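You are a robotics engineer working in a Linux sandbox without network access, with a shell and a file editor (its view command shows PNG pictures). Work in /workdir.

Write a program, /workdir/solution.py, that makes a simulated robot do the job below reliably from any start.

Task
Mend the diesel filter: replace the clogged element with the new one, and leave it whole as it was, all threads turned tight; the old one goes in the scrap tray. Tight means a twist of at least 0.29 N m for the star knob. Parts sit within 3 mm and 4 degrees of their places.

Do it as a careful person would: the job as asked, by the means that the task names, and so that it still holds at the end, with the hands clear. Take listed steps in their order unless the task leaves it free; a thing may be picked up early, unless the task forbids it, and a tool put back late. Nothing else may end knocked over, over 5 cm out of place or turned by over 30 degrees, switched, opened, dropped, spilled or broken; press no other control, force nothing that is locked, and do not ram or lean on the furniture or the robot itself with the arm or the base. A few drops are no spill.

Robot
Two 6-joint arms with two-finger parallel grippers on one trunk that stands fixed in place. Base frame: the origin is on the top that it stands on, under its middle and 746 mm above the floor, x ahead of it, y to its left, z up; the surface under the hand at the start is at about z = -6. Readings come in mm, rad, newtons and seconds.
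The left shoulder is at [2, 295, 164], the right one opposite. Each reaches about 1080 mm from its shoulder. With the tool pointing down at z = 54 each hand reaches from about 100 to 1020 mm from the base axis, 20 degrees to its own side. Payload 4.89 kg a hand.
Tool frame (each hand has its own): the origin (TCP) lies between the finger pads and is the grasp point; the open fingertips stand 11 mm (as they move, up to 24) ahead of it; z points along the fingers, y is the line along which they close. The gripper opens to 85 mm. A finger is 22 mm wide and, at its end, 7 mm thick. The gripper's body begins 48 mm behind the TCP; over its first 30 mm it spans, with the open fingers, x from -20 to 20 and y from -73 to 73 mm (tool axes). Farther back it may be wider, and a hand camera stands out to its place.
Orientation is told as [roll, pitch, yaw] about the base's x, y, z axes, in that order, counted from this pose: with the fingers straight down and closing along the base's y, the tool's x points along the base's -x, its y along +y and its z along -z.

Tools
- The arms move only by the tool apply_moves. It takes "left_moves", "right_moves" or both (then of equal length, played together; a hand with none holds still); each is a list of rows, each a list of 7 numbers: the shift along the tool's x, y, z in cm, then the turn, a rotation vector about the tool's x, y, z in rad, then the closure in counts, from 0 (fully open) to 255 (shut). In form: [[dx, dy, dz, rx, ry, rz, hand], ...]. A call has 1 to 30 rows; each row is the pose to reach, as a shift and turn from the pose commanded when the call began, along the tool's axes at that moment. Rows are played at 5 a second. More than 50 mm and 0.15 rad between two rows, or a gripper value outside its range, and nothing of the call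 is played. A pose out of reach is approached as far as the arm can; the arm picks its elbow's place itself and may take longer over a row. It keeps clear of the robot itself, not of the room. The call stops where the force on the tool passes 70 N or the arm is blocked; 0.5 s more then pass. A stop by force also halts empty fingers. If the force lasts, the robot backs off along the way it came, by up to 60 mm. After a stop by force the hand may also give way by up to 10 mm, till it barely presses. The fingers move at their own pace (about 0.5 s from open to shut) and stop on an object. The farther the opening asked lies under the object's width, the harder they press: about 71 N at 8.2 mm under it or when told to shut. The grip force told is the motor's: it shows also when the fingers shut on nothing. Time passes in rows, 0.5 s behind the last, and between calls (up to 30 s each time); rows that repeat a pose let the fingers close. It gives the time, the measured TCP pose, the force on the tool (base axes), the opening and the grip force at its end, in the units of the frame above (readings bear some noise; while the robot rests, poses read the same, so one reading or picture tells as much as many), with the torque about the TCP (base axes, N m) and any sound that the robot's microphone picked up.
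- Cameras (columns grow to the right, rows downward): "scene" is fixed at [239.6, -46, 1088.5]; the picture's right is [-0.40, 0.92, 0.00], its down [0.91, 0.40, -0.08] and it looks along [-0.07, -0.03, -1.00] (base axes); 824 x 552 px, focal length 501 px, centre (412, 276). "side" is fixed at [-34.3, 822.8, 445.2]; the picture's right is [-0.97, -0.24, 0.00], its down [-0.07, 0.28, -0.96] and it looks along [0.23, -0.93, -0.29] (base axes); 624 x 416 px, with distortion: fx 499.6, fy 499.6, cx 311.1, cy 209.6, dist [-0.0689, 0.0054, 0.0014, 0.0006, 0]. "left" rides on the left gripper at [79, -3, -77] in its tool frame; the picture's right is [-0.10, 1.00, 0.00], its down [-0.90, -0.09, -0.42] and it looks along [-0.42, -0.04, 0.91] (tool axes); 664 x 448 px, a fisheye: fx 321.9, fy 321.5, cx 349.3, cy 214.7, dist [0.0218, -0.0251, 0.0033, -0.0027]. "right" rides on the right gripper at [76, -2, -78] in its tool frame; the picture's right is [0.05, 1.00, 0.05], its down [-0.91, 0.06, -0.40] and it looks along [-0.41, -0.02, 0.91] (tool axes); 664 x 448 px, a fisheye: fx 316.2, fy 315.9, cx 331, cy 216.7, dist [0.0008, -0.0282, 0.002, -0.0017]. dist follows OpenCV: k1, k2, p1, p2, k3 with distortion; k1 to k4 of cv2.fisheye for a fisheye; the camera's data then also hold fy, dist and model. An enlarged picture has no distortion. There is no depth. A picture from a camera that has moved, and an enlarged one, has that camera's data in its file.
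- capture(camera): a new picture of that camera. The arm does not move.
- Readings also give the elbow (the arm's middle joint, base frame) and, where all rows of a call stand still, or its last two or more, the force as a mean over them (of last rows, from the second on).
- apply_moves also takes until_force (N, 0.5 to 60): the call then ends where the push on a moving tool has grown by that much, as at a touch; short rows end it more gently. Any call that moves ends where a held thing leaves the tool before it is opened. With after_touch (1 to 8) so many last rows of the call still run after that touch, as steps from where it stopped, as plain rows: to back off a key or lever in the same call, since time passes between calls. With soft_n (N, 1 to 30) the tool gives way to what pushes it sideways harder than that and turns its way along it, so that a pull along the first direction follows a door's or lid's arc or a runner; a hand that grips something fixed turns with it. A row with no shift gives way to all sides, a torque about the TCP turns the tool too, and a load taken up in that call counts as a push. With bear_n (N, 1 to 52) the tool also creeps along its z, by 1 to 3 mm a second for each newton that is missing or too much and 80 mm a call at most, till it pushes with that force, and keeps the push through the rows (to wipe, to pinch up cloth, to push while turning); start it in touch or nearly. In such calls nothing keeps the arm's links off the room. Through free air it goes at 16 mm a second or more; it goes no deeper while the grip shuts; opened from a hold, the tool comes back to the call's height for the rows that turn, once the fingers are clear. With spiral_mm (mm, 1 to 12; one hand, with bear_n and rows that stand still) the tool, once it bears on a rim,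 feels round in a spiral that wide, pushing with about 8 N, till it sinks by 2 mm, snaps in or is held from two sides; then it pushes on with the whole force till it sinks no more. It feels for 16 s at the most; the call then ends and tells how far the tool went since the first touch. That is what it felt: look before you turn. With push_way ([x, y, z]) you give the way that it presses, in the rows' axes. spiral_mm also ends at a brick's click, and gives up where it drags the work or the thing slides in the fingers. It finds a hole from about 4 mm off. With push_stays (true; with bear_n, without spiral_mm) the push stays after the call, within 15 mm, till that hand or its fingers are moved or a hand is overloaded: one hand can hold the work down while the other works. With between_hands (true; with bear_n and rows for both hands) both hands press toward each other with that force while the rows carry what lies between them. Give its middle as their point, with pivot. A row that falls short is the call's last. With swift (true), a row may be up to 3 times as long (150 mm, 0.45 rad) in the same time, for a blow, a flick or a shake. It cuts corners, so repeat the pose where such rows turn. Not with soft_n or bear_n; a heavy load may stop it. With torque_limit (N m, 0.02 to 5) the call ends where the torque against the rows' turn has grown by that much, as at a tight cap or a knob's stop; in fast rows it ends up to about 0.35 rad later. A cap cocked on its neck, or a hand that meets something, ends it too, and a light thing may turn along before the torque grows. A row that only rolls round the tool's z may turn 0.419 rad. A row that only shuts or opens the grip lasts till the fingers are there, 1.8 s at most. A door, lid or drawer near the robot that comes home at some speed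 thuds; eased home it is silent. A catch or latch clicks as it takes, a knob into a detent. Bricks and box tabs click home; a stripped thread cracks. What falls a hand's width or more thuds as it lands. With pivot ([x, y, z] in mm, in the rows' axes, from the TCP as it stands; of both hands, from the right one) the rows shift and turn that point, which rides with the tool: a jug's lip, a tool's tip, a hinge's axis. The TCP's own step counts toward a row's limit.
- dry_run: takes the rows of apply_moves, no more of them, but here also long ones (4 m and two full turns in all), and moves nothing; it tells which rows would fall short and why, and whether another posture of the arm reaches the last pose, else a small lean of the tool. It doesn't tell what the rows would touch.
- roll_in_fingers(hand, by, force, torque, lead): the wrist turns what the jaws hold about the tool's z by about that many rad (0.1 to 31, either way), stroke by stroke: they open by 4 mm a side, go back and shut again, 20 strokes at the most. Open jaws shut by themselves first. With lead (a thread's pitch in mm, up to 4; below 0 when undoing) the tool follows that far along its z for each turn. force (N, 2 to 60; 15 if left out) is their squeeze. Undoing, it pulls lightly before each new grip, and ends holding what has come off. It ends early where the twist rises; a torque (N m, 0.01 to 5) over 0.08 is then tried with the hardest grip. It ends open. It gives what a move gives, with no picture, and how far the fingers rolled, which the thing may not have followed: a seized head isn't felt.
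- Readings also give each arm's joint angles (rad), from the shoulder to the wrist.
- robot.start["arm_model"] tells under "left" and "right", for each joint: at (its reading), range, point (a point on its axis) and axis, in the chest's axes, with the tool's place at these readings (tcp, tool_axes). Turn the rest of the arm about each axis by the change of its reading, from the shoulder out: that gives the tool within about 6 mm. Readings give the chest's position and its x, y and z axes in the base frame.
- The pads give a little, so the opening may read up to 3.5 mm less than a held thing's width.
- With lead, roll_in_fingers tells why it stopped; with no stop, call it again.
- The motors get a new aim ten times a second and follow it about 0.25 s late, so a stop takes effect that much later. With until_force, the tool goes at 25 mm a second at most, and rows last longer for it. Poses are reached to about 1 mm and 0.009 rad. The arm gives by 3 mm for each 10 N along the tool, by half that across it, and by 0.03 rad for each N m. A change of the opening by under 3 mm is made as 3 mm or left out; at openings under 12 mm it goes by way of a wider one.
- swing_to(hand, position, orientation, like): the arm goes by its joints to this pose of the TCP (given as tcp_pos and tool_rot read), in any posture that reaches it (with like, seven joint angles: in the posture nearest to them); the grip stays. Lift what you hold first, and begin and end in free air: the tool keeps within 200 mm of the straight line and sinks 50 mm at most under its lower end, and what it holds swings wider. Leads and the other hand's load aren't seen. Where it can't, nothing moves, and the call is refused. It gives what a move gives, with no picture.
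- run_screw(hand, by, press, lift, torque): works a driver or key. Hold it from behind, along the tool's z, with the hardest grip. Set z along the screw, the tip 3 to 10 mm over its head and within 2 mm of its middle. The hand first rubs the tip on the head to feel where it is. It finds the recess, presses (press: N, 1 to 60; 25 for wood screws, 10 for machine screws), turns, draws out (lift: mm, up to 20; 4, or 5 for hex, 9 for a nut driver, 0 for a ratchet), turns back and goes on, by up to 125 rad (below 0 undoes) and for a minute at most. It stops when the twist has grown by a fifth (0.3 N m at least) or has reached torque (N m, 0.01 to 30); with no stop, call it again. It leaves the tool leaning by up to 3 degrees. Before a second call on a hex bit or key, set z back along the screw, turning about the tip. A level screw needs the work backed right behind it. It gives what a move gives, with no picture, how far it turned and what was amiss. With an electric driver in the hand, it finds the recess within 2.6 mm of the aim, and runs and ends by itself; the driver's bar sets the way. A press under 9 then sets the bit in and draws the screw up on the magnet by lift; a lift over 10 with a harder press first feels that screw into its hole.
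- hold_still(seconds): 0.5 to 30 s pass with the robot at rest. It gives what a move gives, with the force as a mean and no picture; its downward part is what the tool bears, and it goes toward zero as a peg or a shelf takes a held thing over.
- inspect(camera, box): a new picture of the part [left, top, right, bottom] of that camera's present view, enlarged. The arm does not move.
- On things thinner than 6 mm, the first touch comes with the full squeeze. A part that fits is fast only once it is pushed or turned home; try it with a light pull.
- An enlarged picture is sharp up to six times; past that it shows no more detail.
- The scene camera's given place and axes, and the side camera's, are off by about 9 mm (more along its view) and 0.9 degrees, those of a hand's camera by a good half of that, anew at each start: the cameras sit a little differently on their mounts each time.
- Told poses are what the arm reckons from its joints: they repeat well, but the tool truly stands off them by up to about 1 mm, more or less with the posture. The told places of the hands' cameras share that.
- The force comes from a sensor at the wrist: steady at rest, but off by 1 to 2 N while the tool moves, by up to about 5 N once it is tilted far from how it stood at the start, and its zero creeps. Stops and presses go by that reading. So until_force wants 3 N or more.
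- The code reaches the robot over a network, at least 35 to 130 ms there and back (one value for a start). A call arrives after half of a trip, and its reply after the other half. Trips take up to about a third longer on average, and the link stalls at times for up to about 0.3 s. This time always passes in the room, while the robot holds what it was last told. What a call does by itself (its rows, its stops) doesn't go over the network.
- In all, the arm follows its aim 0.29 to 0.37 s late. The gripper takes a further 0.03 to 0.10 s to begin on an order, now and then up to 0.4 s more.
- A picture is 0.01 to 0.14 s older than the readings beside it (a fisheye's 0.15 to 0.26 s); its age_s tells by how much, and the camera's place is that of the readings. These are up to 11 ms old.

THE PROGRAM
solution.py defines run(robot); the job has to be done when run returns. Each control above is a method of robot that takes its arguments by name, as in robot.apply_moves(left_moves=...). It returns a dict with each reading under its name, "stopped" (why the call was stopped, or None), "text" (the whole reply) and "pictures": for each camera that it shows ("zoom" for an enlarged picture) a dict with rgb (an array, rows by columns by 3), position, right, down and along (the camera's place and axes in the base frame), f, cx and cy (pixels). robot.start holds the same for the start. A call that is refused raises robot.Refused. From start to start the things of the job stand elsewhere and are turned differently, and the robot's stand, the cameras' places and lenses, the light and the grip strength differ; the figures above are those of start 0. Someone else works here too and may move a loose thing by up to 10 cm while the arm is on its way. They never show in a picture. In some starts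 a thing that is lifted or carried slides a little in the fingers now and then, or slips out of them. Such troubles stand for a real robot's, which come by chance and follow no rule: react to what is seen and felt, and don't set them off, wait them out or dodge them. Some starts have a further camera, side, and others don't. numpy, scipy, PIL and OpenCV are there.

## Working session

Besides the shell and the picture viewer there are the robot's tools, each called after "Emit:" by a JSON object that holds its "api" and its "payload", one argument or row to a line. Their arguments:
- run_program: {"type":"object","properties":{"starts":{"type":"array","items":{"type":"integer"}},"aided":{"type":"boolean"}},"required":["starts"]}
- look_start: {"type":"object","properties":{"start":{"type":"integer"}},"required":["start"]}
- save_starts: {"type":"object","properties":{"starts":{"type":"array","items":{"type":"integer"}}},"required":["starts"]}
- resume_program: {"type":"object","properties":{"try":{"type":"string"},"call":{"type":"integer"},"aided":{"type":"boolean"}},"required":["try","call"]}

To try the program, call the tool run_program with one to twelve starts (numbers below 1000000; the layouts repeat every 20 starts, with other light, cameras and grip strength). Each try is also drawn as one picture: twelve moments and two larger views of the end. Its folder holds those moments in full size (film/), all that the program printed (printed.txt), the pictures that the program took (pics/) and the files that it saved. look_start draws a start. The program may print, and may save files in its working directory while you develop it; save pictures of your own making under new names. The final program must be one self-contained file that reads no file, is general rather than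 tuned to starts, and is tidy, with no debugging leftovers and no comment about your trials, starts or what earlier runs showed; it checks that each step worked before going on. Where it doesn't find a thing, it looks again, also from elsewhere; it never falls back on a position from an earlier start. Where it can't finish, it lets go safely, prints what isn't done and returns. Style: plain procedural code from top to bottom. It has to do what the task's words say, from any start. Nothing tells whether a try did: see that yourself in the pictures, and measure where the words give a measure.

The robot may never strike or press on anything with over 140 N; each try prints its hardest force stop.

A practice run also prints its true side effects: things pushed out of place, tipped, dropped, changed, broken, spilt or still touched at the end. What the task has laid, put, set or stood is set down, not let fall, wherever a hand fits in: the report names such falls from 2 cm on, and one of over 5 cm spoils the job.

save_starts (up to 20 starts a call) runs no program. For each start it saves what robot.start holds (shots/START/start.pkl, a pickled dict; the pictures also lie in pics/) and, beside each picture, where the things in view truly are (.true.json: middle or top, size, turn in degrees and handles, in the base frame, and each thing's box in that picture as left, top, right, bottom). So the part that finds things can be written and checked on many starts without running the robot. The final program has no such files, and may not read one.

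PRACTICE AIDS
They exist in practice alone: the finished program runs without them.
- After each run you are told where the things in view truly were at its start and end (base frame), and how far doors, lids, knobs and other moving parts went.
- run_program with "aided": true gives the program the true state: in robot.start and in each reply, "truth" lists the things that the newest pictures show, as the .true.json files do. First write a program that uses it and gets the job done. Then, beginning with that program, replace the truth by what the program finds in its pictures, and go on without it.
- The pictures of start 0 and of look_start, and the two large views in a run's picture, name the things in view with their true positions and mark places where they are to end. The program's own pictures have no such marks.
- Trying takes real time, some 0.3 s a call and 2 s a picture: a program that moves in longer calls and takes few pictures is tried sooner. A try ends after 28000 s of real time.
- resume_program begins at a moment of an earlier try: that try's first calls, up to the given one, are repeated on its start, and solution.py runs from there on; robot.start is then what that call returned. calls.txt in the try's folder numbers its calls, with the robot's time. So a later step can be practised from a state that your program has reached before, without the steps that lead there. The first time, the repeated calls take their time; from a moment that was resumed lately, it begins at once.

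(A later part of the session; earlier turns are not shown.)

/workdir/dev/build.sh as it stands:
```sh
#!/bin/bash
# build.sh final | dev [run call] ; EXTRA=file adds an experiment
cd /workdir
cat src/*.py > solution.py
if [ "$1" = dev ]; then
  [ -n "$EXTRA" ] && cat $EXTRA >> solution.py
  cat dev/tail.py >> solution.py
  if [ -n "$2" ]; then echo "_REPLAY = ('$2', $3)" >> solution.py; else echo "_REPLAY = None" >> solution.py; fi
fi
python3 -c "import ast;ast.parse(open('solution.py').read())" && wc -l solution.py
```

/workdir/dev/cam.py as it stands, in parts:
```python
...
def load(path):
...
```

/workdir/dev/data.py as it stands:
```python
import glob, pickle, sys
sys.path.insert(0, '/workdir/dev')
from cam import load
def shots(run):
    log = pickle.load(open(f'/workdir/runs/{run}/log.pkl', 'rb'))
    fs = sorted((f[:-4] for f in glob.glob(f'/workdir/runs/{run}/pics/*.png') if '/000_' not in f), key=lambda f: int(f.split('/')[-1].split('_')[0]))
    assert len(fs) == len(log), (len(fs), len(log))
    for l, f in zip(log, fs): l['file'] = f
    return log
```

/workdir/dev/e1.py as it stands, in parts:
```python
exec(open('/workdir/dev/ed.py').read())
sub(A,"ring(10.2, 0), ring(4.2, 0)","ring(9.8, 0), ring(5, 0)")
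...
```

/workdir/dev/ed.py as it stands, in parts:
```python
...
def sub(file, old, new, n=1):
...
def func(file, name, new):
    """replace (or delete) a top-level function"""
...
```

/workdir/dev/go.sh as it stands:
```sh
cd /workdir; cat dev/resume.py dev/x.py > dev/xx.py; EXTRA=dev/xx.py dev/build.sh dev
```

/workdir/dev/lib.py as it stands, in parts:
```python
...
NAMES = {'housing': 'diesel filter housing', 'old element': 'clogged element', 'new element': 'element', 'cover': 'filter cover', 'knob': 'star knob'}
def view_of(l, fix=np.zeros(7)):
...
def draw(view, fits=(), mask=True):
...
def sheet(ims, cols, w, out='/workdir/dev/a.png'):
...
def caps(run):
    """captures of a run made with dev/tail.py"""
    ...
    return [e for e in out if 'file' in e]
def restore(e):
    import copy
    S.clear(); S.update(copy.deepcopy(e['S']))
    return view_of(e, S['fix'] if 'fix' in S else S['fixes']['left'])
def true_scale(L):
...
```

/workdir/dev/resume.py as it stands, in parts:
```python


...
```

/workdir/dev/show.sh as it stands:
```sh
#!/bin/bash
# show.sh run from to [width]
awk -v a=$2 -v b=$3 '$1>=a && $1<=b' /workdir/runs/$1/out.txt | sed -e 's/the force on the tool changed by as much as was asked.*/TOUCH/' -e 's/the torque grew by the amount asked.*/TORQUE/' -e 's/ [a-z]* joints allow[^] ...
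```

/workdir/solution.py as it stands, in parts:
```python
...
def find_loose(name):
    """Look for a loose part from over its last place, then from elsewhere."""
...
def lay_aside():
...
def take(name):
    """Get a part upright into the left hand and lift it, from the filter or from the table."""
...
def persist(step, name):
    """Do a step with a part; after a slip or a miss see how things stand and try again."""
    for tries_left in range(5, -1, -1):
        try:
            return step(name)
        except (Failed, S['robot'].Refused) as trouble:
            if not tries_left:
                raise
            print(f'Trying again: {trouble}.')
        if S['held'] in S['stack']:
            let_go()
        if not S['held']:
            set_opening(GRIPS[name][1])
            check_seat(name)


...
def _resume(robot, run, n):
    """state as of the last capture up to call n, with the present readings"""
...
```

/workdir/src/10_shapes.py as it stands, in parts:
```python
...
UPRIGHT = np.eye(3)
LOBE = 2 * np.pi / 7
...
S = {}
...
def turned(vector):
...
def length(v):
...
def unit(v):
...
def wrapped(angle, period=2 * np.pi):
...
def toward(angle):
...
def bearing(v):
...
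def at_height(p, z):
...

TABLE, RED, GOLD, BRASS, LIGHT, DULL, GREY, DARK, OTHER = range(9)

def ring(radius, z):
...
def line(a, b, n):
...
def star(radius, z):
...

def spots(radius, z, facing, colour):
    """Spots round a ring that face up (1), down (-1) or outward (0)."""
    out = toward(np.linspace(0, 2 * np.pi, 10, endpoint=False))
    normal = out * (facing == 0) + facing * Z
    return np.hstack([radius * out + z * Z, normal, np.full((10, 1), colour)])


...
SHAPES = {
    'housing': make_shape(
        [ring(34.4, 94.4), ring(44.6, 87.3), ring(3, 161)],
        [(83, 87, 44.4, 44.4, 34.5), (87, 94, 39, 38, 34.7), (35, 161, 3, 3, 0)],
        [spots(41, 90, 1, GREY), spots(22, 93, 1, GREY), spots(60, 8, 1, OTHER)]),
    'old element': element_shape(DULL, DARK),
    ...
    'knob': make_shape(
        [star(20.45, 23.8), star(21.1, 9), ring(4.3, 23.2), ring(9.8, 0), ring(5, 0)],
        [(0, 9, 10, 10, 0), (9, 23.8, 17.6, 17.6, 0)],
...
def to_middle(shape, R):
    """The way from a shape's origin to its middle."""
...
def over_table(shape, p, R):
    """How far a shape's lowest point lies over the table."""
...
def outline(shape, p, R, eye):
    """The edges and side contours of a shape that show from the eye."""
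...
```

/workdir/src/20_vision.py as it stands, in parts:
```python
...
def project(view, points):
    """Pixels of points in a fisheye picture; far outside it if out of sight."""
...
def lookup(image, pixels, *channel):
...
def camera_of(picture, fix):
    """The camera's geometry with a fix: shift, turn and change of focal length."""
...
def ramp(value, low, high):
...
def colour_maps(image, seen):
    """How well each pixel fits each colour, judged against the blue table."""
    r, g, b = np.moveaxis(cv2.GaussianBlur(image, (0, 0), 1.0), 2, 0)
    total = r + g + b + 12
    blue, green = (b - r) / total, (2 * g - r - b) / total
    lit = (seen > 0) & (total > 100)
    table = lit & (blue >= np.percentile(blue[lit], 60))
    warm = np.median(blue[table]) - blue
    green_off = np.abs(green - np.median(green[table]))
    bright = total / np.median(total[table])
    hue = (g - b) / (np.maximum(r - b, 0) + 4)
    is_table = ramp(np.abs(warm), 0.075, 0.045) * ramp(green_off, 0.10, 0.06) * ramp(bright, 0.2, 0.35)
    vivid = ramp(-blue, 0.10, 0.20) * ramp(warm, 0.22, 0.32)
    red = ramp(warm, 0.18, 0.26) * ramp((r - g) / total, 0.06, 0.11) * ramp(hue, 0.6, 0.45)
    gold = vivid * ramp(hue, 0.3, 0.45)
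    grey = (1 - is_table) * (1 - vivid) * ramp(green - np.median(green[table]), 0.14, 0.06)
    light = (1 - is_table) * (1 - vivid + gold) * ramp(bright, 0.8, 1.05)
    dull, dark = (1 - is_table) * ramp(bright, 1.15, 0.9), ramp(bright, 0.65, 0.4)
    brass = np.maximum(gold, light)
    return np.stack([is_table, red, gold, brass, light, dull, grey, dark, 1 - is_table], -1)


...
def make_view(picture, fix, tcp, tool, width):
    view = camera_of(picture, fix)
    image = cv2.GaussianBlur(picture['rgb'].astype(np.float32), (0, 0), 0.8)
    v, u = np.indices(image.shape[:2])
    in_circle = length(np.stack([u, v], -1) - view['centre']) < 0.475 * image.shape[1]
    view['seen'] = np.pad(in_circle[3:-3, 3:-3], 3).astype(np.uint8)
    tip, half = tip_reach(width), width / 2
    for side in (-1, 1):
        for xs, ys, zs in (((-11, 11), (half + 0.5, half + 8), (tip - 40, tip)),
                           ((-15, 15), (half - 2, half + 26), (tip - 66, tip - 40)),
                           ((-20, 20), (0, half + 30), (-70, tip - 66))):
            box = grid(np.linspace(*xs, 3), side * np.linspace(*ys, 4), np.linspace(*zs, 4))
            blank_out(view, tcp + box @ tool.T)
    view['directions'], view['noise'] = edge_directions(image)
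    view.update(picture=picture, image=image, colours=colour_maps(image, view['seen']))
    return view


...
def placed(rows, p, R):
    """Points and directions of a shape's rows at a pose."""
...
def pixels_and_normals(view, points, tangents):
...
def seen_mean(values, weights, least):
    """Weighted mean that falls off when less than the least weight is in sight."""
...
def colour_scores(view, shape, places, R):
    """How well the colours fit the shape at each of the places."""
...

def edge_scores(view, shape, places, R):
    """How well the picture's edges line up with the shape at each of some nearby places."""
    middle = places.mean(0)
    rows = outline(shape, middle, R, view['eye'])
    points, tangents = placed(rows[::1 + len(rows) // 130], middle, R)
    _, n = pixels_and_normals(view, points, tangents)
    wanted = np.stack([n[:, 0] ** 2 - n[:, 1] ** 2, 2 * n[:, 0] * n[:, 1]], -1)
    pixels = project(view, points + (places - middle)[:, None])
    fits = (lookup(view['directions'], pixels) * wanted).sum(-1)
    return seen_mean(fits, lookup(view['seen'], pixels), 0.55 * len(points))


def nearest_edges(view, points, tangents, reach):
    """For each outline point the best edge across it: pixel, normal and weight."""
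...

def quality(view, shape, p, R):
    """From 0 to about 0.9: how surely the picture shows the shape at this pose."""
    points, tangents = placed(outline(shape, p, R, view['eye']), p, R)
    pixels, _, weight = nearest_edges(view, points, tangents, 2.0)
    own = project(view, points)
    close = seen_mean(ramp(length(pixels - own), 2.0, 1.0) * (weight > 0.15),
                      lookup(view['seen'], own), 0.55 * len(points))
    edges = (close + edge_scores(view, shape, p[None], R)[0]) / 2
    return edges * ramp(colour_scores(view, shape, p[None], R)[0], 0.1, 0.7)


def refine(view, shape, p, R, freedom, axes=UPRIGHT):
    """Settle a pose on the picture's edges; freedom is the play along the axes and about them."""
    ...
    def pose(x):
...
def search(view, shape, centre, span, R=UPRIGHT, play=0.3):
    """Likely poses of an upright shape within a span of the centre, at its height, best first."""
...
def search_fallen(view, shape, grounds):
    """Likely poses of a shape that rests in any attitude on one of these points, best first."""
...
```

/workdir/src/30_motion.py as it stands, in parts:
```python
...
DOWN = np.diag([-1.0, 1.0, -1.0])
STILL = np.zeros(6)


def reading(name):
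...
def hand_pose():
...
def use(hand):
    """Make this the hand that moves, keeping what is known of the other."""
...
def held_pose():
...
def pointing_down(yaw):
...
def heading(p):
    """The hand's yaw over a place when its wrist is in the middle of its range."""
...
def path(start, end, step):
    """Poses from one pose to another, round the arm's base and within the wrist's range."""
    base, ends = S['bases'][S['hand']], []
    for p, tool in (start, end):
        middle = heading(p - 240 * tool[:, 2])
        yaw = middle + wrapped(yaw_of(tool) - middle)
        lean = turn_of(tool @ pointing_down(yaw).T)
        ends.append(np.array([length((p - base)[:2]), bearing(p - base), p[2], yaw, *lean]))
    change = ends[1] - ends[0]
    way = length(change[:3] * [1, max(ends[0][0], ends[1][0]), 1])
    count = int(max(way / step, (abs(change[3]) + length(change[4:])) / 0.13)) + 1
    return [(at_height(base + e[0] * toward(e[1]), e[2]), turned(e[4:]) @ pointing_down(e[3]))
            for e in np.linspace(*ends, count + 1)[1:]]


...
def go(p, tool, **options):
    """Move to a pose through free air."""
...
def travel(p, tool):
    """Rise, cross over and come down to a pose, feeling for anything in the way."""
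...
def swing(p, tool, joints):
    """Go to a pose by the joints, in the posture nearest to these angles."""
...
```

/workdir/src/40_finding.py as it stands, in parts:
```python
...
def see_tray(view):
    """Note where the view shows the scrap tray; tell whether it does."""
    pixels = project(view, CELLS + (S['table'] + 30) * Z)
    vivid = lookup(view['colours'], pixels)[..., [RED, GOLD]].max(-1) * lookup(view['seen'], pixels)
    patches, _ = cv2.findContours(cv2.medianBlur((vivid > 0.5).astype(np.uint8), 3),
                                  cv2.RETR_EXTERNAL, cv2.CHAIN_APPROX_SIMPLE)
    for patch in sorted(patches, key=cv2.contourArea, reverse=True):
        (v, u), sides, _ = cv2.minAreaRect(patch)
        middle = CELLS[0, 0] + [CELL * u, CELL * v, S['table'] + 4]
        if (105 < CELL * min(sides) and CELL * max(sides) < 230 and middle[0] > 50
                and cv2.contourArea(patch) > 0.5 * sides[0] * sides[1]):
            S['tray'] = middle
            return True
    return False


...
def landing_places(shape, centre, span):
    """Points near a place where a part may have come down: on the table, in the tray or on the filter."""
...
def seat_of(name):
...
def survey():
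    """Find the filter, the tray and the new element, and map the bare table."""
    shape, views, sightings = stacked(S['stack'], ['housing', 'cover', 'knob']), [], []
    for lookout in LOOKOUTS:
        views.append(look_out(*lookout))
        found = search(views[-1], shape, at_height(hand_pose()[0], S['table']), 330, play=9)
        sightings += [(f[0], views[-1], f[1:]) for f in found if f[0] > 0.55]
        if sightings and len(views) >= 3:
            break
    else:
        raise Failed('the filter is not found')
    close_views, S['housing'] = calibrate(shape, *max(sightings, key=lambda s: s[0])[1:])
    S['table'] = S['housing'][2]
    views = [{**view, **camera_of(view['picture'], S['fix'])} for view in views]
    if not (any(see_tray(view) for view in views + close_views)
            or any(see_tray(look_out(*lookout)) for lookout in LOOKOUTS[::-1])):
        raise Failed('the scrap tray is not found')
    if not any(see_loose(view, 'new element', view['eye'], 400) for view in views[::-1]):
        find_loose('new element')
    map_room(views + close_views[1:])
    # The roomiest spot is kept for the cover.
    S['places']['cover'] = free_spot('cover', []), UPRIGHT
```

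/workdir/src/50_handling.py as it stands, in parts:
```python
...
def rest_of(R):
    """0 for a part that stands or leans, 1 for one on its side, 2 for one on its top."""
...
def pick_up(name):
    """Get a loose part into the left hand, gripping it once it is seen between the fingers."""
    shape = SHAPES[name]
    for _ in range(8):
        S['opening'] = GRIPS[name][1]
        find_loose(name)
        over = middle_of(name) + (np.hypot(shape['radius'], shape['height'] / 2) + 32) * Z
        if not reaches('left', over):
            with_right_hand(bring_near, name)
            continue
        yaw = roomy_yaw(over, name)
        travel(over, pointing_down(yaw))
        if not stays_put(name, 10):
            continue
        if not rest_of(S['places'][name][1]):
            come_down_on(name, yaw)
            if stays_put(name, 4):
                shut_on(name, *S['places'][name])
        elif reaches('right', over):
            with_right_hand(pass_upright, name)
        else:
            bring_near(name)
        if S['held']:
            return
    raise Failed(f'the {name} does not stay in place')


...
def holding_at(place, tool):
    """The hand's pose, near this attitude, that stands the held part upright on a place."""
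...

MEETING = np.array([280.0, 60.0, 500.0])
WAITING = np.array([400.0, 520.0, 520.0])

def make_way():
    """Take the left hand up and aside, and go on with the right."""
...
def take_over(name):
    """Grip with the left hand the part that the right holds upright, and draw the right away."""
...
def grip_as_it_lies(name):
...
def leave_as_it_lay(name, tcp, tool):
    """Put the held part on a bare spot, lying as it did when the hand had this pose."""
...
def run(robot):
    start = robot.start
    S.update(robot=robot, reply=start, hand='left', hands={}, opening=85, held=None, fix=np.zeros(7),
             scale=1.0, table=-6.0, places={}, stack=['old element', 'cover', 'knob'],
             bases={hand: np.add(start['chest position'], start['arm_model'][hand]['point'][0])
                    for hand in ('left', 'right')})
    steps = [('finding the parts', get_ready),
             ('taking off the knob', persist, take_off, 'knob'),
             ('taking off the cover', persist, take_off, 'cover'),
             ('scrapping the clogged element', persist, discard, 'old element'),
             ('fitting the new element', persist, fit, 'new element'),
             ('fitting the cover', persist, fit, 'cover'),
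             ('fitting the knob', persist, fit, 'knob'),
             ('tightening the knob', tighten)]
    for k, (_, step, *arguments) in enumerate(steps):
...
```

```bash
cd /workdir && dev/show.sh 025_start31 12 40 260 | grep -v "= search"
```

```text
 12 491 = see_loose knob True [313.2 113.94 8.39] [-0.09 0.91 0.4 ] err [ 634.09 876.33 -493.67] 179
 12 491 > find_loose knob
 13 491 . 9 [364.7,142.4,217.3] [-0.003,0.0,2.0] F [1.1,1.0,-0.8] Tz 0.0 w 64.7 0.0 
 14 500 . 8 [312.2,125.4,227.7] [-0.003,0.001,1.091] F [1.4,0.5,-0.3] Tz 0.01 w 64.7 0.0 
 15 502 = see_loose knob True [384.7 182.15 26.15] [0.91 0.1 0.4 ] err [ 718.02 934.44 -475.82] 179
 16 502 . 11 [396.0,183.8,217.5] [0.004,0.0,2.327] F [0.7,0.9,-0.7] Tz 0.02 w 64.7 0.1 
 17 507 . 5 {'uf': 8} [396.1,183.7,84.2] [0.004,0.0,2.327] F [0.8,1.1,-0.7] Tz 0.02 w 64.7 0.0 
 18 514 = see_loose knob True [382. 157.77 22.37] [ 0.1 -0.99 -0.06] err [ 705.25 896.39 -485.35] 179
 18 514 > find_loose knob
 19 514 . 8 [396.0,183.7,217.1] [0.004,0.002,2.327] F [0.8,0.0,-0.9] Tz 0.01 w 64.7 0.1 
 20 518 . 3 [383.5,145.0,227.5] [-0.002,-0.002,2.22] F [1.1,0.1,-0.8] Tz 0.01 w 64.7 0.2 
 21 520 = see_loose knob True [298.36 163.42 43.53] [-0.87 -0.09 0.48] err [ 609.5 913.31 -457.47] 179
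 22 520 . 14 [287.6,162.7,217.2] [-0.002,-0.002,0.562] F [1.0,0.5,-1.1] Tz 0.02 w 64.7 0.0 
 23 525 . 4 {'uf': 8} [287.8,162.4,102.9] [-0.002,-0.002,0.555] F [0.9,0.3,-0.6] Tz 0.02 w 64.7 0.0 
 24 531 = see_loose knob True [311.48 117.13 13.73] [-0.1 0.99 0. ] err [ 632.18 880.52 -493.22] 179
 24 531 > find_loose knob
 25 531 . 7 [287.5,162.4,217.5] [-0.002,-0.002,0.555] F [1.2,0.4,-1.1] Tz 0.0 w 64.7 0.0 
 26 539 . 6 [310.5,129.7,227.2] [0.002,-0.004,1.101] F [0.7,0.7,-1.2] Tz 0.01 w 64.7 0.0 
 27 541 = see_loose knob True [298.32 146.91 18.4 ] [ 0.1 -0.97 -0.21] err [ 621.61 885.79 -491.21] 179
 28 541 . 2 [299.8,135.0,217.5] [0.001,-0.004,1.1] F [0.4,0.0,0.0] Tz 0.03 w 64.7 0.0 
 29 544 . 5 {'uf': 8} [299.3,134.9,69.2] [0.001,-0.004,1.1] F [0.6,0.8,-0.2] Tz 0.02 w 64.7 0.1 
 30 551 = see_loose knob True [304.14 112.74 8.7 ] [-0.09 0.92 0.38] err [ 624.96 875.22 -493.59] 179
 30 551 > find_loose knob
 31 551 . 9 [299.2,134.6,217.2] [0.001,-0.004,1.1] F [1.4,0.3,-0.9] Tz 0.01 w 64.7 0.1 
 32 561 . 3 [303.2,124.2,227.0] [0.005,0.0,1.281] F [0.4,-0.1,-0.7] Tz 0.01 w 64.7 0.1 
 33 563 = see_loose knob True [297.43 123.79 10.37] [-0.09 0.96 0.27] err [ 618.26 886.72 -493.23] 179
 34 563 . 3 [296.3,135.9,217.4] [0.002,0.002,1.101] F [0.8,0.3,-0.3] Tz 0.02 w 64.7 0.1 
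 35 566 . 5 {'uf': 8} [296.4,135.6,66.7] [0.004,0.002,1.101] F [0.7,0.5,-0.6] Tz 0.02 w 64.7 0.0 
 36 573 = see_loose knob True [398.51 161.36 13.54] [ 0.5 -0.87 0. ] err [ 726.72 901.56 -493.43] 179
 36 573 > find_loose knob
 37 573 . 9 [295.9,135.6,217.6] [0.002,0.002,1.101] F [1.2,0.7,-1.1] Tz 0.01 w 64.7 0.0 
 38 580 . 10 [404.2,150.6,227.4] [-0.001,-0.002,2.248] F [0.5,0.4,-0.4] Tz 0.01 w 64.7 0.1 
 39 583 = see_loose knob True [283.5 146.75 78.08] [ 0.82 0.08 -0.57] err [ 615.7 898.77 -436.01] 179
 40 583 . 12 [294.0,147.3,217.8] [-0.005,0.002,0.927] F [1.5,0.4,-0.3] Tz 0.01 w 64.7 0.1 
```

View /workdir/runs/025_start31/film.png

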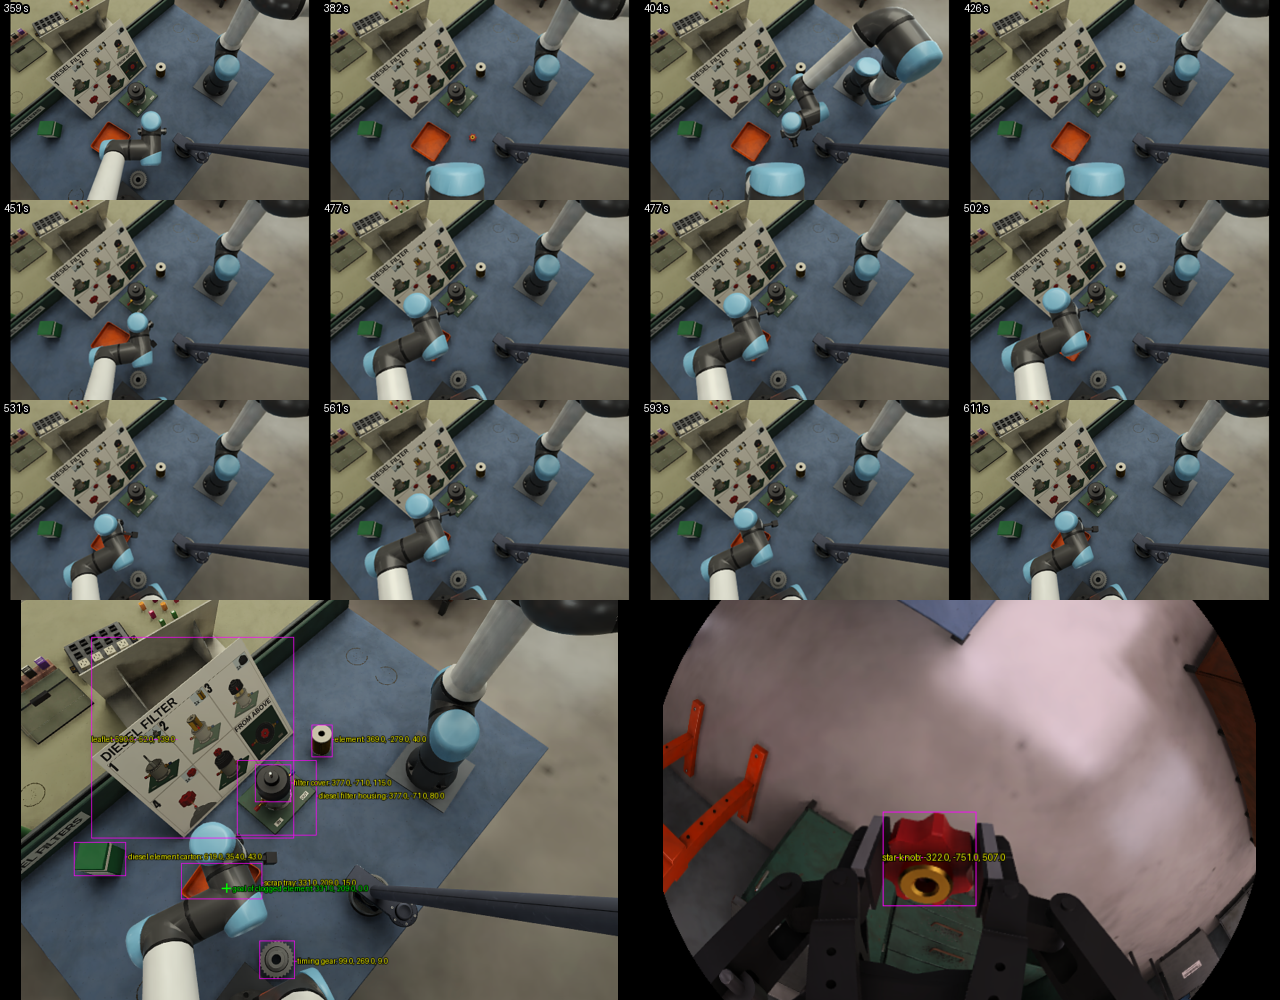

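```bash
cd /workdir && grep "= search_f" runs/025_start31/out.txt | cut -c1-100; cat > dev/t11.py <<'EOF'
exec(open('/workdir/dev/lib.py').read())
ims=[]
L=caps('025_start31')
for e,nx in zip(L,L[1:]):
    v=restore(e); p,R=nx['S']['places']['knob']; sh=SHAPES['knob']
    c=p+to_middle(sh,R); u=2*project(v,c); h=int(90*v['focal'][0]/length(c-v['eye']))
    im=np.pad(draw(v,[(sh,p,R)]),((300,300),(300,300),(0,0)))
    ims.append(cv2.resize(im[int(u[1])+300-h:int(u[1])+300+h,int(u[0])+300-h:int(u[0])+300+h],(300,300)))
sheet(ims[:12],4,300)
EOF
timeout 100 python3 dev/t11.py
```

```text
  3   455      = search_fallen [0.87]
  6   467     = search_fallen [0.72, 0.71, 0.7, 0.7, 0.69, 0.63]
  9   480      = search_fallen [0.83]
 12   491     = search_fallen [0.8, 0.71, 0.68, 0.61]
 15   502      = search_fallen [0.87]
 18   514     = search_fallen [0.83]
 21   520      = search_fallen [0.86]
 24   531     = search_fallen [0.82, 0.64, 0.64, 0.62]
 27   541      = search_fallen [0.79]
 30   551     = search_fallen [0.77, 0.68, 0.67, 0.65, 0.61, 0.59]
 33   563      = search_fallen [0.78]
 36   573     = search_fallen [0.79, 0.76, 0.75, 0.58]
 39   583      = search_fallen [0.86]
 42   593     = search_fallen [0.95, 0.0]
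 45   600      = search_fallen [0.83]
 48   611     = search_fallen [0.8]
```

View /workdir/dev/a.png

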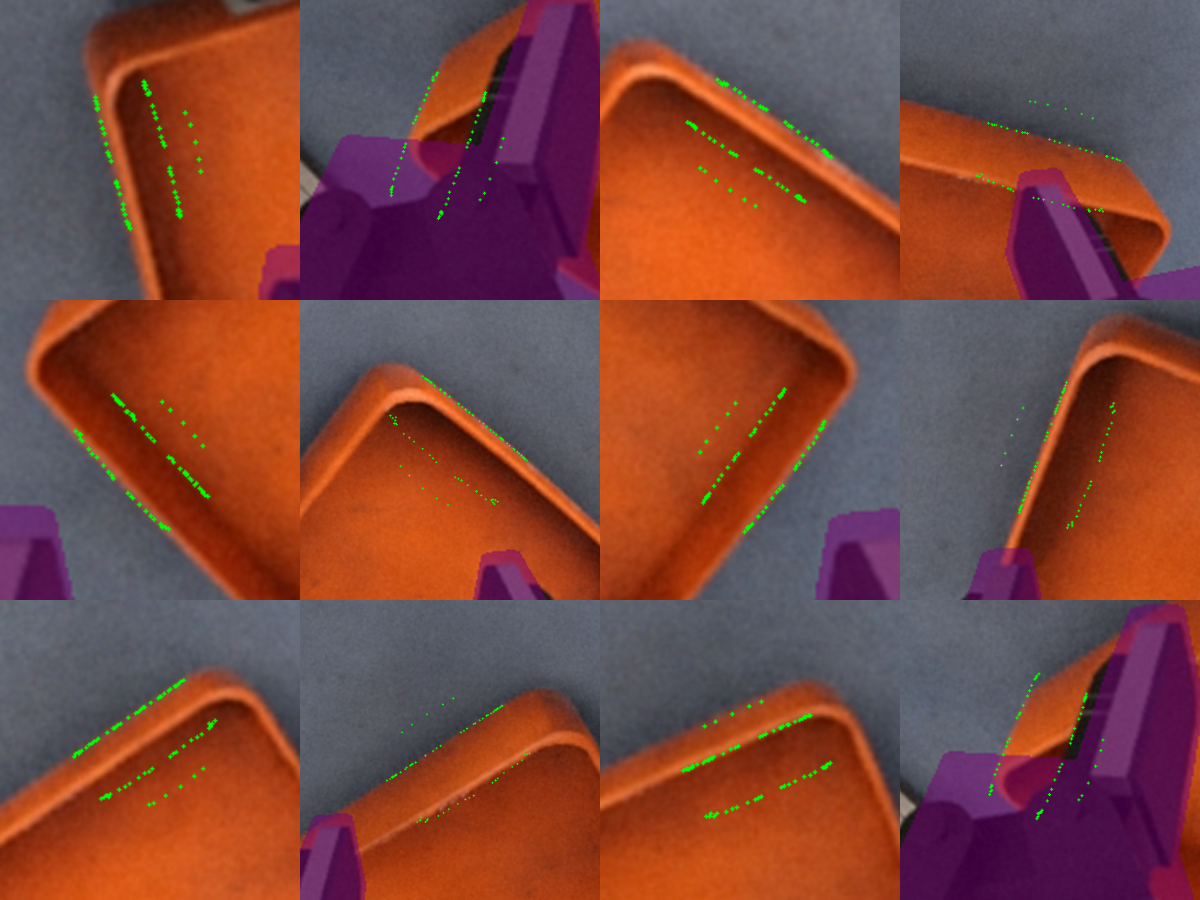

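```bash
cd /workdir && cat > dev/t12.py <<'EOF'
exec(open('/workdir/dev/lib.py').read())
for d in sorted(glob.glob('/workdir/runs/01[012]*')):
  run=d.split('/')[-1]; K=[];T=[]
  for e in caps(run)[::2]:
    S.update(e['S']); pic=load(e['file']); v=camera_of(pic,S.get('fix',S.get('fixes',{}).get('left')))
    im=cv2.GaussianBlur(pic['rgb'].astype(np.float32),(0,0),1.3)
    for name,out,pts in (('star knob',K,np.vstack([ring(12,12),ring(17,3)])[:,:3]),('scrap tray',T,np.vstack([ring(40,-15),ring(70,0)])[:,:3])):
        t=e['truth'].get(name)
        if not t: continue
        r,g,b=lookup(im,project(v,t['centre']+pts)).T
        ok=(r-g)/(r+g+b+12)>0.11
        out+=list(((g-b)/(np.maximum(r-b,0)+4))[ok])
  print(run,'knob',np.percentile(K,[2,50,98]),'tray',np.percentile(T,[2,50,98]))
EOF
timeout 400 python3 dev/t12.py
```

```text
010_start0 knob [-0.13 -0.06  0.01] tray [-0.05  0.13  0.21]
010_start4 knob [-0.09 -0.01  0.02] tray [-0.03  0.22  0.3 ]
010_start5 knob [0.01 0.08 0.15] tray [0.2  0.32 0.38]
010_start8 knob [0.14 0.2  0.24] tray [0.23 0.38 0.41]
011_start21 knob [-0.22 -0.11 -0.08] tray [0.04 0.15 0.19]
011_start26 knob [0.16 0.19 0.22] tray [0.2  0.34 0.39]
011_start29 knob [-0.    0.06  0.13] tray [0.18 0.26 0.3 ]
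011_start30 knob [-0.15 -0.05  0.02] tray [-0.06  0.2   0.29]
011_start31 knob [0.   0.05 0.07] tray [0.13 0.26 0.31]
011_start32 knob [0.03 0.13 0.16] tray [0.22 0.32 0.36]
011_start33 knob [0.01 0.05 0.09] tray [0.16 0.24 0.31]
011_start34 knob [-0.    0.06  0.13] tray [0.06 0.26 0.35]
012_start31 knob [0.02 0.04 0.16] tray [0.19 0.27 0.31]
012_start35 knob [-0.02  0.06  0.1 ] tray [0.05 0.27 0.32]
012_start36 knob [0.06 0.11 0.14] tray [0.19 0.31 0.36]
012_start37 knob [-0.19 -0.01  0.03] tray [0.1  0.22 0.27]
012_start38 knob [-0.11  0.02  0.06] tray [0.07 0.26 0.3 ]
012_start39 knob [-0.    0.07  0.11] tray [0.15 0.26 0.3 ]
012_start42 knob [0.02 0.07 0.14] tray [0.2  0.28 0.32]
012_start43 knob [-0.15 -0.05 -0.03] tray [0.13 0.24 0.29]
012_start47 knob [0.1  0.15 0.19] tray [0.21 0.34 0.39]
012_start53 knob [0.08 0.18 0.22] tray [0.25 0.36 0.4 ]
012_start60 knob [-0.21 -0.12 -0.07] tray [-0.13  0.14  0.26]
012_start61 knob [-0.05  0.02  0.12] tray [0.17 0.26 0.31]
```

```bash
cd /workdir && cat > /tmp/e.py <<'EOF'
exec(open('/workdir/dev/ed.py').read())
sub(A, "TABLE, RED, GOLD, BRASS, LIGHT, DULL, GREY, DARK, OTHER = range(9)", "TABLE, WARM, RED, GOLD, BRASS, LIGHT, DULL, GREY, DARK, OTHER = range(10)")
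sub(A, '''def spots(''', '''def ridges(radius, z0, z1):
    tips = radius * toward(LOBE * np.arange(7))
    return np.vstack([line(tip + z0 * Z, tip + z1 * Z, 2) for tip in tips])


def spots(''')
sub(A, "[star(20.45, 23.8), star(21.1, 9), ring(4.3, 23.2), ring(9.8, 0), ring(5, 0)],", "[star(20.45, 23.8), star(21.1, 9), ridges(20.8, 9, 23.8),\n         ring(4.3, 23.2), ring(9.8, 0), ring(5, 0)],")
sub(B, '''    """How well each pixel fits each colour, judged against the blue table."""''', '''    """How well each pixel fits each colour, judged against the blue table, and its hue."""''')
sub(B, "    red = ramp(warm, 0.18, 0.26) * ramp((r - g) / total, 0.06, 0.11) * ramp(hue, 0.6, 0.45)\n", 
"    reddish = ramp(warm, 0.18, 0.26) * ramp((r - g) / total, 0.06, 0.11) * ramp(hue, 0.6, 0.45)\n    red = reddish * ramp(hue - S['knob hue'], 0.16, 0.09)\n")
sub(B, "    brass = np.maximum(gold, light)\n    return np.stack([is_table, red, gold, brass, light, dull, grey, dark, 1 - is_table], -1)",
"    return np.stack([is_table, np.maximum(reddish, gold), red, gold, np.maximum(gold, light),\n                     light, dull, grey, dark, 1 - is_table], -1), hue")
sub(B, "    view.update(picture=picture, image=image, colours=colour_maps(image, view['seen']))\n    return view", "    view['colours'], view['hue'] = colour_maps(image, view['seen'])\n    return {**view, 'picture': picture, 'image': image}")
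sub(D, "vivid = lookup(view['colours'], pixels)[..., [RED, GOLD]].max(-1) * lookup(view['seen'], pixels)", "vivid = lookup(view['colours'], pixels, WARM) * lookup(view['seen'], pixels)")
sub(D, "    S['table'] = S['housing'][2]\n", "    S['table'] = S['housing'][2]\n    face, _ = placed(ring(12, SHAPES['knob']['height']), seat_of('knob'), UPRIGHT)\n    S['knob hue'] = np.median([lookup(view['hue'], project(view, face)) for view in close_views])\n")
sub(E, "    steps = [('finding", "    S['knob hue'] = 0.5\n    steps = [('finding")
func(B, 'quality', '''
def quality(view, shape, p, R):
    """From 0 to about 0.9: how surely the picture shows the shape at this pose."""
    points, tangents = placed(outline(shape, p, R, view['eye']), p, R)
    pixels, normals, weight = nearest_edges(view, points, tangents, 2.0)
    own = project(view, points)
    fits = ramp(length(pixels - own), 2.0, 1.0) * (weight > 0.15) + aligned(view, own, normals)
    # All directions count alike, so that a few parallel lines do not pass for the shape.
    share = 1 / ((normals @ normals.T) ** 4).sum(1)
    edges = seen_mean(fits / 2, share * lookup(view['seen'], own), 0.55 * share.sum())
    return edges * ramp(colour_scores(view, shape, p[None], R)[0], 0.1, 0.7)
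''')
func(B, 'edge_scores', '''
def aligned(view, pixels, normals):
    """From -1 to 1: how well the picture's edges at these pixels have these normals."""
    x, y = normals.T
    return (lookup(view['directions'], pixels) * np.stack([x * x - y * y, 2 * x * y], -1)).sum(-1)


def edge_scores(view, shape, places, R):
    """How well the picture's edges line up with the shape at each of some nearby places."""
    middle = places.mean(0)
    rows = outline(shape, middle, R, view['eye'])
    points, tangents = placed(rows[::1 + len(rows) // 130], middle, R)
    _, normals = pixels_and_normals(view, points, tangents)
    pixels = project(view, points + (places - middle)[:, None])
    return seen_mean(aligned(view, pixels, normals), lookup(view['seen'], pixels), 0.55 * len(points))
''')
sub('dev/lib.py', "    return view_of(e, S['fix']", "    S.setdefault('knob hue', HUES.get(e['run'].split('start')[1], 0.5))\n    return view_of(e, S['fix']")
sub('dev/lib.py', "def restore(e):", "HUES = dict(zip('0 4 5 8 21 26 29 30 31 32 33 34 35 36 37 38 39 42 43 47 53 60 61'.split(), [-.06,-.01,.08,.2,-.11,.19,.06,-.05,.05,.13,.05,.06,.06,.11,-.01,.02,.07,.07,-.05,.15,.18,-.12,.02]))\ndef restore(e):")
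EOF
python3 /tmp/e.py
cat > dev/t13.py <<'EOF'
# false positives of loose search
exec(open('/workdir/dev/lib.py').read())
import os
res=[]
for d in sorted(glob.glob('/workdir/runs/'+sys.argv[1])):
  run=d.split('/')[-1]; L=caps(run); last=L[-1]['S']
  if not os.path.exists(d+'/room.npy'): continue
  for e in (L if run[:3]=='025' else L[:3]):
    if run[:3]!='025': e['S']=dict(last,held=None,places={k:v for k,v in L[14]['S']['places'].items() if k=='new element'})
    v=restore(e); S['room']=np.load(d+'/room.npy')
    for name in sys.argv[2].split(','):
        sh=SHAPES[name]; t0=time.time()
        f=search_fallen(v,sh,landing_places(sh,e['pose'][0],380 if run[:3]!='025' else 140))
        g=search(v,sh,at_height(e['pose'][0],S['table']),380 if run[:3]!='025' else 140)
        t=e['truth'].get(NAMES[name],{'centre':[0,0,1e4]})
        for kind,F in (('f',f),('u',g)):
          for x in F:
            if length(x[1]+to_middle(sh,x[2])-t['centre'])>40:
                c=x[1]+to_middle(sh,x[2]); u=2*project(v,c); h=int(4.5*sh['radius']*v['focal'][0]/length(c-v['eye']))
                im=np.pad(draw(v,[(sh,*x[1:])]),((400,400),(400,400),(0,0)))[max(int(u[1])+400-h,0):int(u[1])+400+h,max(int(u[0])+400-h,0):int(u[0])+400+h]
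                if im.size: res.append((round(float(x[0]),2),kind,name,run,e['n'],c.round(),round(float(over_table(sh,*x[1:]))),cv2.resize(im,(200,200))))
                break
res.sort(key=lambda r:-r[0])
for r in res[:12]: print(*r[:-1])
sheet([r[-1] for r in res[:12]],6,200,'/workdir/dev/'+sys.argv[3])
EOF
(timeout 550 python3 dev/t13.py '025*' knob a.png > /tmp/a.txt; timeout 300 python3 dev/t3.py >> /tmp/a.txt) &  timeout 500 python3 dev/t10.py '01[012]*'; wait; cat /tmp/a.txt
```

```text
new element 82 [(0.78, 2.6, -1.5, 'start43', 176, 115), (0.85, 0.5, -1.1, '_start5', 127, 117), (0.85, 0.8, 0.7, '_start4', 163, 122)] minz [-1.5, -1.1, -0.3] maxerr 2.6
cover 68 [(0.37, 63.2, 0.1, 'start31', 106, 217), (0.72, 1.1, 0.3, 'start33', 169, 59), (0.75, 0.2, 0.7, 'start43', 200, 60)] minz [-0.7, -0.5, -0.5] maxerr 63.2
knob 68 [(0.74, 0.9, 0.0, 'start61', 188, 197), (0.75, 0.2, 0.1, 'start29', 245, 204), (0.75, 0.3, 0.0, 'start21', 184, 197)] minz [-0.4, -0.3, -0.2] maxerr 1.5
0.59 f knob 025_start31 9 [547. 104.  13.] 0
0.45 f knob 025_start31 39 [547.  93.  13.] -1
0.39 u knob 025_start31 9 [559. 102.   8.] 0
0.32 f knob 025_start31 18 [526. 159.  15.] 0
0.02 f knob 025_start31 24 [261. 151.  13.] -1
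0.0 f knob 025_start31 36 [417. 139.  14.] 0
018 4 180 d 301 1.0s [0.91] (176, array([-0.57, -0.48,  1.3 ])) upright 0.27
018 8 180 d 153 4.3s [0.76 0.45 0.43 0.42 0.3  0.29] (177, array([-0.56,  0.32,  0.4 ])) upright 0.35
018 11 180 d 117 4.3s [0.75 0.5  0.47 0.44 0.43 0.42] (177, array([-0.65,  0.5 ,  0.66])) upright 0.33
018 35 180 d 307 1.0s [0.82] (172, array([ 1.74, -0.8 ,  1.15])) upright 0.29
017 35 180 d 407 4.7s [0.77 0.76 0.73 0.62 0.52 0.48] (179, array([ 2.02, -2.19, -0.06])) upright 0.39
017 38 180 d 296 1.1s [0.81] (171, array([ 2.8 , -1.46,  1.24])) upright 0.3
017 41 180 d 159 1.5s [0.83] (178, array([ 2.72, -0.57, -0.85])) upright 0.28
012 110 42 d 504 7.2s [0.77 0.77 0.77 0.77 0.76 0.76] (31, array([ 4.47,  0.86, -1.77])) upright 0.56
012 112 42 d 444 7.2s [0.74 0.74 0.74 0.74 0.73 0.73] (41, array([ 1.5 , -0.06, -1.48])) upright 0.56
012 114 42 d 449 7.0s [0.76 0.76 0.76 0.76 0.69 0.64] (40, array([ 2.37,  0.34, -1.5 ])) upright 0.57
012 116 42 d 471 7.2s [0.74 0.74 0.73 0.72 0.72 0.7 ] (43, array([ 1.61, -0.21, -1.54])) upright 0.61
012 119 42 d 150 2.2s [0.83] (43, array([ 1.25, -0.03, -0.88])) upright 0.42
012 122 42 d 293 2.1s [0.81] (42, array([ 1.95,  0.01, -1.57])) upright 0.63
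```

```bash
cd /workdir && cat > /tmp/e.py <<'EOF'
exec(open('/workdir/dev/ed.py').read())
sub(B, "    share = 1 / ((normals @ normals.T) ** 4).sum(1)\n", "    extent = 1 - (tangents * unit(points - view['eye'])).sum(1) ** 2\n    share = extent / ((normals @ normals.T) ** 4 @ extent + 1e-6)\n")
EOF
python3 /tmp/e.py; (timeout 570 python3 dev/t13.py '012*' knob a.png > /tmp/a.txt) & timeout 300 python3 dev/t3.py | cut -c1-70;  timeout 260 python3 dev/t10.py '01[012]*'; wait; cat /tmp/a.txt
```

```text
018 4 180 d 301 1.0s [0.92] (176, array([-0.57, -0.48,  1.3 ])) uprigh
018 8 180 d 153 4.2s [0.78 0.45 0.44 0.43 0.32 0.29] (177, array([-0.5
018 11 180 d 117 4.4s [0.75 0.52 0.51 0.44 0.42 0.4 ] (177, array([-0.
018 35 180 d 307 1.0s [0.9] (172, array([ 1.74, -0.8 ,  1.15])) uprigh
017 35 180 d 407 4.8s [0.77 0.76 0.73 0.65 0.6  0.56] (180, array([ 2.
017 38 180 d 296 1.2s [0.88] (171, array([ 2.8 , -1.46,  1.24])) uprig
017 41 180 d 159 1.6s [0.85] (178, array([ 2.72, -0.57, -0.85])) uprig
012 110 42 d 504 2.0s [0.87] (31, array([ 4.47,  0.91, -1.78])) uprigh
012 112 42 d 444 7.1s [0.75 0.75 0.74 0.74 0.74 0.74] (41, array([ 1.5
012 114 42 d 449 6.6s [0.79 0.78 0.77 0.77 0.77] (16, array([ 6.59,  7
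012 116 42 d 471 2.0s [0.79] (21, array([ 5.77,  3.35, -2.45])) uprigh
012 119 42 d 150 2.3s [0.87] (43, array([ 1.25, -0.03, -0.88])) uprigh
012 122 42 d 293 2.1s [0.83] (42, array([ 1.95,  0.01, -1.57])) uprigh
new element 82 [(0.8, 2.6, -1.5, 'start43', 176, 115), (0.84, 0.8, 0.7, '_start4', 163, 122), (0.84, 1.5, 0.8, '_start0', 150, 80)] minz [-1.5, -1.1, -0.3] maxerr 2.6
cover 68 [(0.36, 63.9, 0.1, 'start31', 106, 217), (0.72, 1.1, 0.3, 'start33', 169, 59), (0.75, 0.2, 0.7, 'start43', 200, 60)] minz [-0.7, -0.5, -0.5] maxerr 63.9
knob 68 [(0.79, 0.2, 0.1, 'start29', 245, 204), (0.79, 0.9, 0.0, 'start61', 188, 197), (0.8, 0.3, 0.1, 'start29', 239, 204)] minz [-0.4, -0.3, -0.2] maxerr 1.5
0.8 f knob 012_start35 5 [309.  -2. 122.] 113
0.79 f knob 012_start38 5 [372.  -6. 108.] 98
0.71 f knob 012_start31 9 [407. -49. 114.] 103
0.71 f knob 012_start38 9 [389.  71.  83.] 73
0.66 f knob 012_start47 7 [ 426. -188.  103.] 87
0.65 f knob 012_start35 9 [320.  61.  98.] 89
0.64 f knob 012_start60 9 [480.  82.  32.] 23
0.58 f knob 012_start42 5 [497. -94.  63.] 50
0.55 f knob 012_start42 7 [491. -67.  51.] 38
0.54 f knob 012_start43 9 [210. -60.  72.] 61
0.5 f knob 012_start53 7 [193. -71.  58.] 45
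0.49 f knob 012_start31 7 [ 434. -105.   17.] 0
```

View /workdir/dev/a.png

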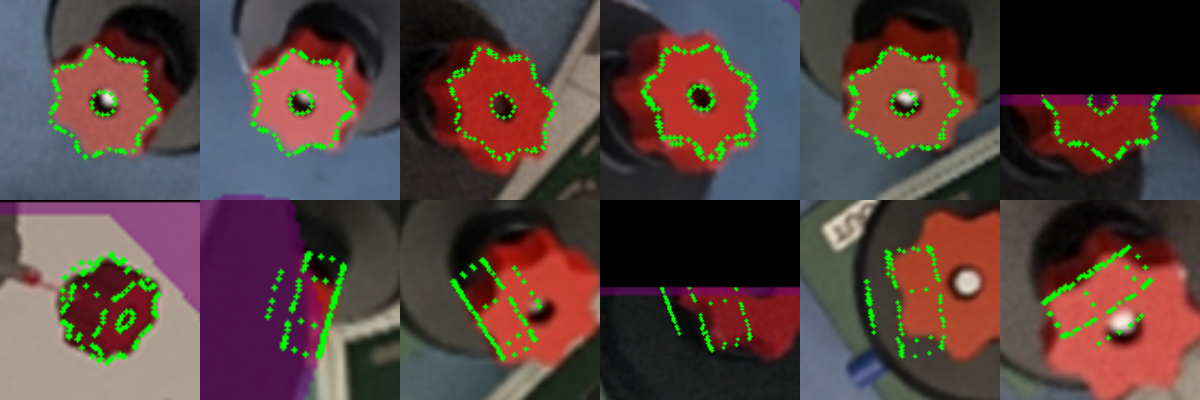

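```bash
cd /workdir && (timeout 1500 python3 dev/t13.py '012*' 'new element,old element,cover' b.png > /tmp/b.txt 2>&1 &) ; cat > dev/x.py <<'EOF'
def run(robot):
    _resume(robot, '020_start31', 22)
    S['stack'] = ['old element', 'cover']; S['knob hue'] = 0.05
    persist(lambda n: (take(n), lay_aside(), find_loose(n)), 'knob')
EOF
dev/go.sh; sed -i 's/for tries_left in range(5, -1, -1)/for tries_left in range(2, -1, -1)/' solution.py
```

```text
1559 solution.py
```

Emit:
{"api": "resume_program", "payload": {
  "try": "020_start31",
  "call": 164,
  "aided": true
}}

```text
start 31: the program ran to its end; ended at 632 s after 98 calls; force stops 0; side effects: none; picture: runs/026_start31/film.png
truly, at the start (base frame, mm): diesel filter housing middle [376.0, -68.0, 80.0], turned -94.0 degrees; element middle [233.0, -273.0, 40.0], turned -27.0 degrees; filter cover middle [376.0, -68.0, 115.0], turned -94.0 degrees; star knob middle [376.0, -67.0, 157.0], turned 72.0 degrees; scrap top [331.0, 209.0, 0.0], turned -84.0 degrees; leaflet middle [590.0, -52.0, 139.0], turned -95.0 degrees; scrap tray middle [331.0, 209.0, 15.0], turned -84.0 degrees
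truly, at the end (base frame, mm): diesel filter housing middle [377.0, -71.0, 80.0], turned -94.0 degrees; element middle [369.0, -279.0, 40.0], turned 19.0 degrees; filter cover middle [377.0, -71.0, 115.0], turned -94.0 degrees; star knob middle [238.0, 69.0, 8.0], turned -128.0 degrees; scrap top [331.0, 209.0, 0.0], turned -84.0 degrees
Trying again: it found no way there; nothing moved.
Trying again: it found no way there; nothing moved.
CRASH Failed('the knob slipped out of the fingers') [('travel', 630), ('rise', 625), ('go', 610), ('reach', 602), ('play', 572)]
calls 98 cpu 8
```

```bash
cd /workdir && dev/show.sh 026_start31 16 27 260 | grep -v "= search"
```

```text
 16 407 . 11 [170.4,57.7,217.5] [0.018,-0.009,0.895] F [-0.1,-0.1,-0.1] Tz 0.0 w 40.4 66.0 
 17 410 . 9 [280.1,59.7,499.5] [0.003,-0.004,0.887] F [-0.1,0.4,-0.5] Tz -0.01 w 40.4 65.6 
 18 413 . 0 [0.475,0.079,0.0,1.258,0.745,0.653,-0.705] [280.0,60.1,500.2] [1.042,0.0,0.88] F [0.4,-1.5,1.5] Tz -0.14 w 40.4 65.7 
 19 415 . 1 [279.6,60.0,500.0] [1.049,-0.002,0.882] F [0.7,-1.7,1.3] Tz -0.14 w 40.4 66.2 
 21 416 . 0 [0.475,0.079,0.0,1.262,0.74,0.649,-0.714] [279.6,60.0,500.0] [1.049,-0.002,0.882] F [0.4,-1.7,1.2] Tz -0.17 w 40.4 65.7 
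 22 417 . 1 [279.6,60.0,500.0] [1.049,-0.002,0.882] F [0.5,-1.7,1.0] Tz -0.17 w 40.4 66.1 
 23 418 . 0 [0.881,0.113,0.0,1.051,1.171,1.564,-0.009] [280.2,59.9,499.4] [0.007,-0.007,0.89] F [-0.3,-0.1,-0.6] Tz -0.01 w 40.4 65.2 
 24 420 . 1 [280.3,59.8,499.4] [0.007,-0.007,0.89] F [-0.3,0.0,-0.8] Tz 0.0 w 40.4 65.9 
 24 421 > leave_as_it_lay knob
 24 421 = free_spot [170. 60. -4.82]
 25 421 . 5 [170.0,59.8,419.8] [0.017,-0.007,1.061] F [0.1,0.1,0.0] Tz -0.01 w 40.4 66.0 
 26 422 . 7 [170.4,58.2,217.7] [0.017,-0.005,1.061] F [-0.4,0.4,-0.1] Tz 0.0 w 40.4 65.9 
 27 425 . 6 {'uf': 8} [170.2,59.3,34.3] [0.017,-0.005,1.061] F [-0.3,0.0,0.4] Tz -0.01 w 40.4 65.7 
```

```bash
cd /workdir && cat /tmp/b.txt; cat > /tmp/e.py <<'EOF'
exec(open('/workdir/dev/ed.py').read())
sub(E, "MEETING = np.array([280.0, 60.0, 500.0])\nWAITING = np.array([400.0, 520.0, 520.0])", "MEETING = np.array([290.0, 30.0, 500.0])\nWAITING = np.array([340.0, 600.0, 520.0])")
sub(C, "STILL = np.zeros(6)\n", "STILL = np.zeros(6)\nWRIST_TO_TCP = 242\n")
sub(C, "p - 240 * tool[:, 2]", "p - WRIST_TO_TCP * tool[:, 2]")
func(E, 'pass_upright', '''
def turning_over(rest):
    """Poses and postures by which one wrist joint turns the held part up from its side or its top."""
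    (tcp, tool), joints = hand_pose(), np.array(reading('joint angles'))
    stops = []
    for angle in np.linspace(0, rest * np.pi / 2, 2 + rest):
        if rest == 1:
            stops.append((tcp, tool @ turned(-angle * Y), joints + angle * np.eye(7)[4]))
        else:
            A = tool @ turned(-angle * X)
            stops.append((tcp + at_height(WRIST_TO_TCP * A[:, 2], 0), A, joints - angle * np.eye(7)[5]))
    return stops


def pass_upright(name):
    """Pick up a fallen part with the right hand, turn it upright and pass it to the left hand."""
    grip_as_it_lies(name)
    gripped = hand_pose()
    travel(MEETING, pointing_down(heading(MEETING)))
    stops, passed = turning_over(rest_of(held_pose()[1])), 0
    stops[-1] = *holding_at(MEETING, stops[-1][1]), stops[-1][2]
    try:
        for stop in stops[1:]:
            passed += 1
            swing(*stop)
        take_over(name)
    finally:
        make_way()
        for stop in stops[:passed][::-1]:
            swing(*stop)
        if S['held']:
            leave_as_it_lay(name, *gripped)
''')
EOF
python3 /tmp/e.py; cat > dev/x.py <<'EOF'
def run(robot):
    start = robot.start
    S.update(robot=robot, reply=start, hand='left', hands={}, opening=85, held=None, fix=np.zeros(7), scale=1.0, table=-6.0, places={},
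             bases={hand: np.add(start['chest position'], start['arm_model'][hand]['point'][0]) for hand in ('left', 'right')})
    use('right'); make_way()
    travel(MEETING, pointing_down(heading(MEETING)))
    for rest in (1, 2):
        stops = turning_over(rest)
        for s in stops[1:]: swing(*s)
        tcp, tool = hand_pose(); across = bearing(tool[:, 1])
        use('left'); p = tcp + 70 * Z
        go(p + 45 * Z, pointing_down(heading(p) + wrapped(across - heading(p), np.pi))); go(p, hand_pose()[1])
        robot.capture(camera='left'); robot.capture(camera='side')
        make_way()
        for s in stops[:-1][::-1]: swing(*s)
EOF
dev/go.sh
```

```text
1579 solution.py
```

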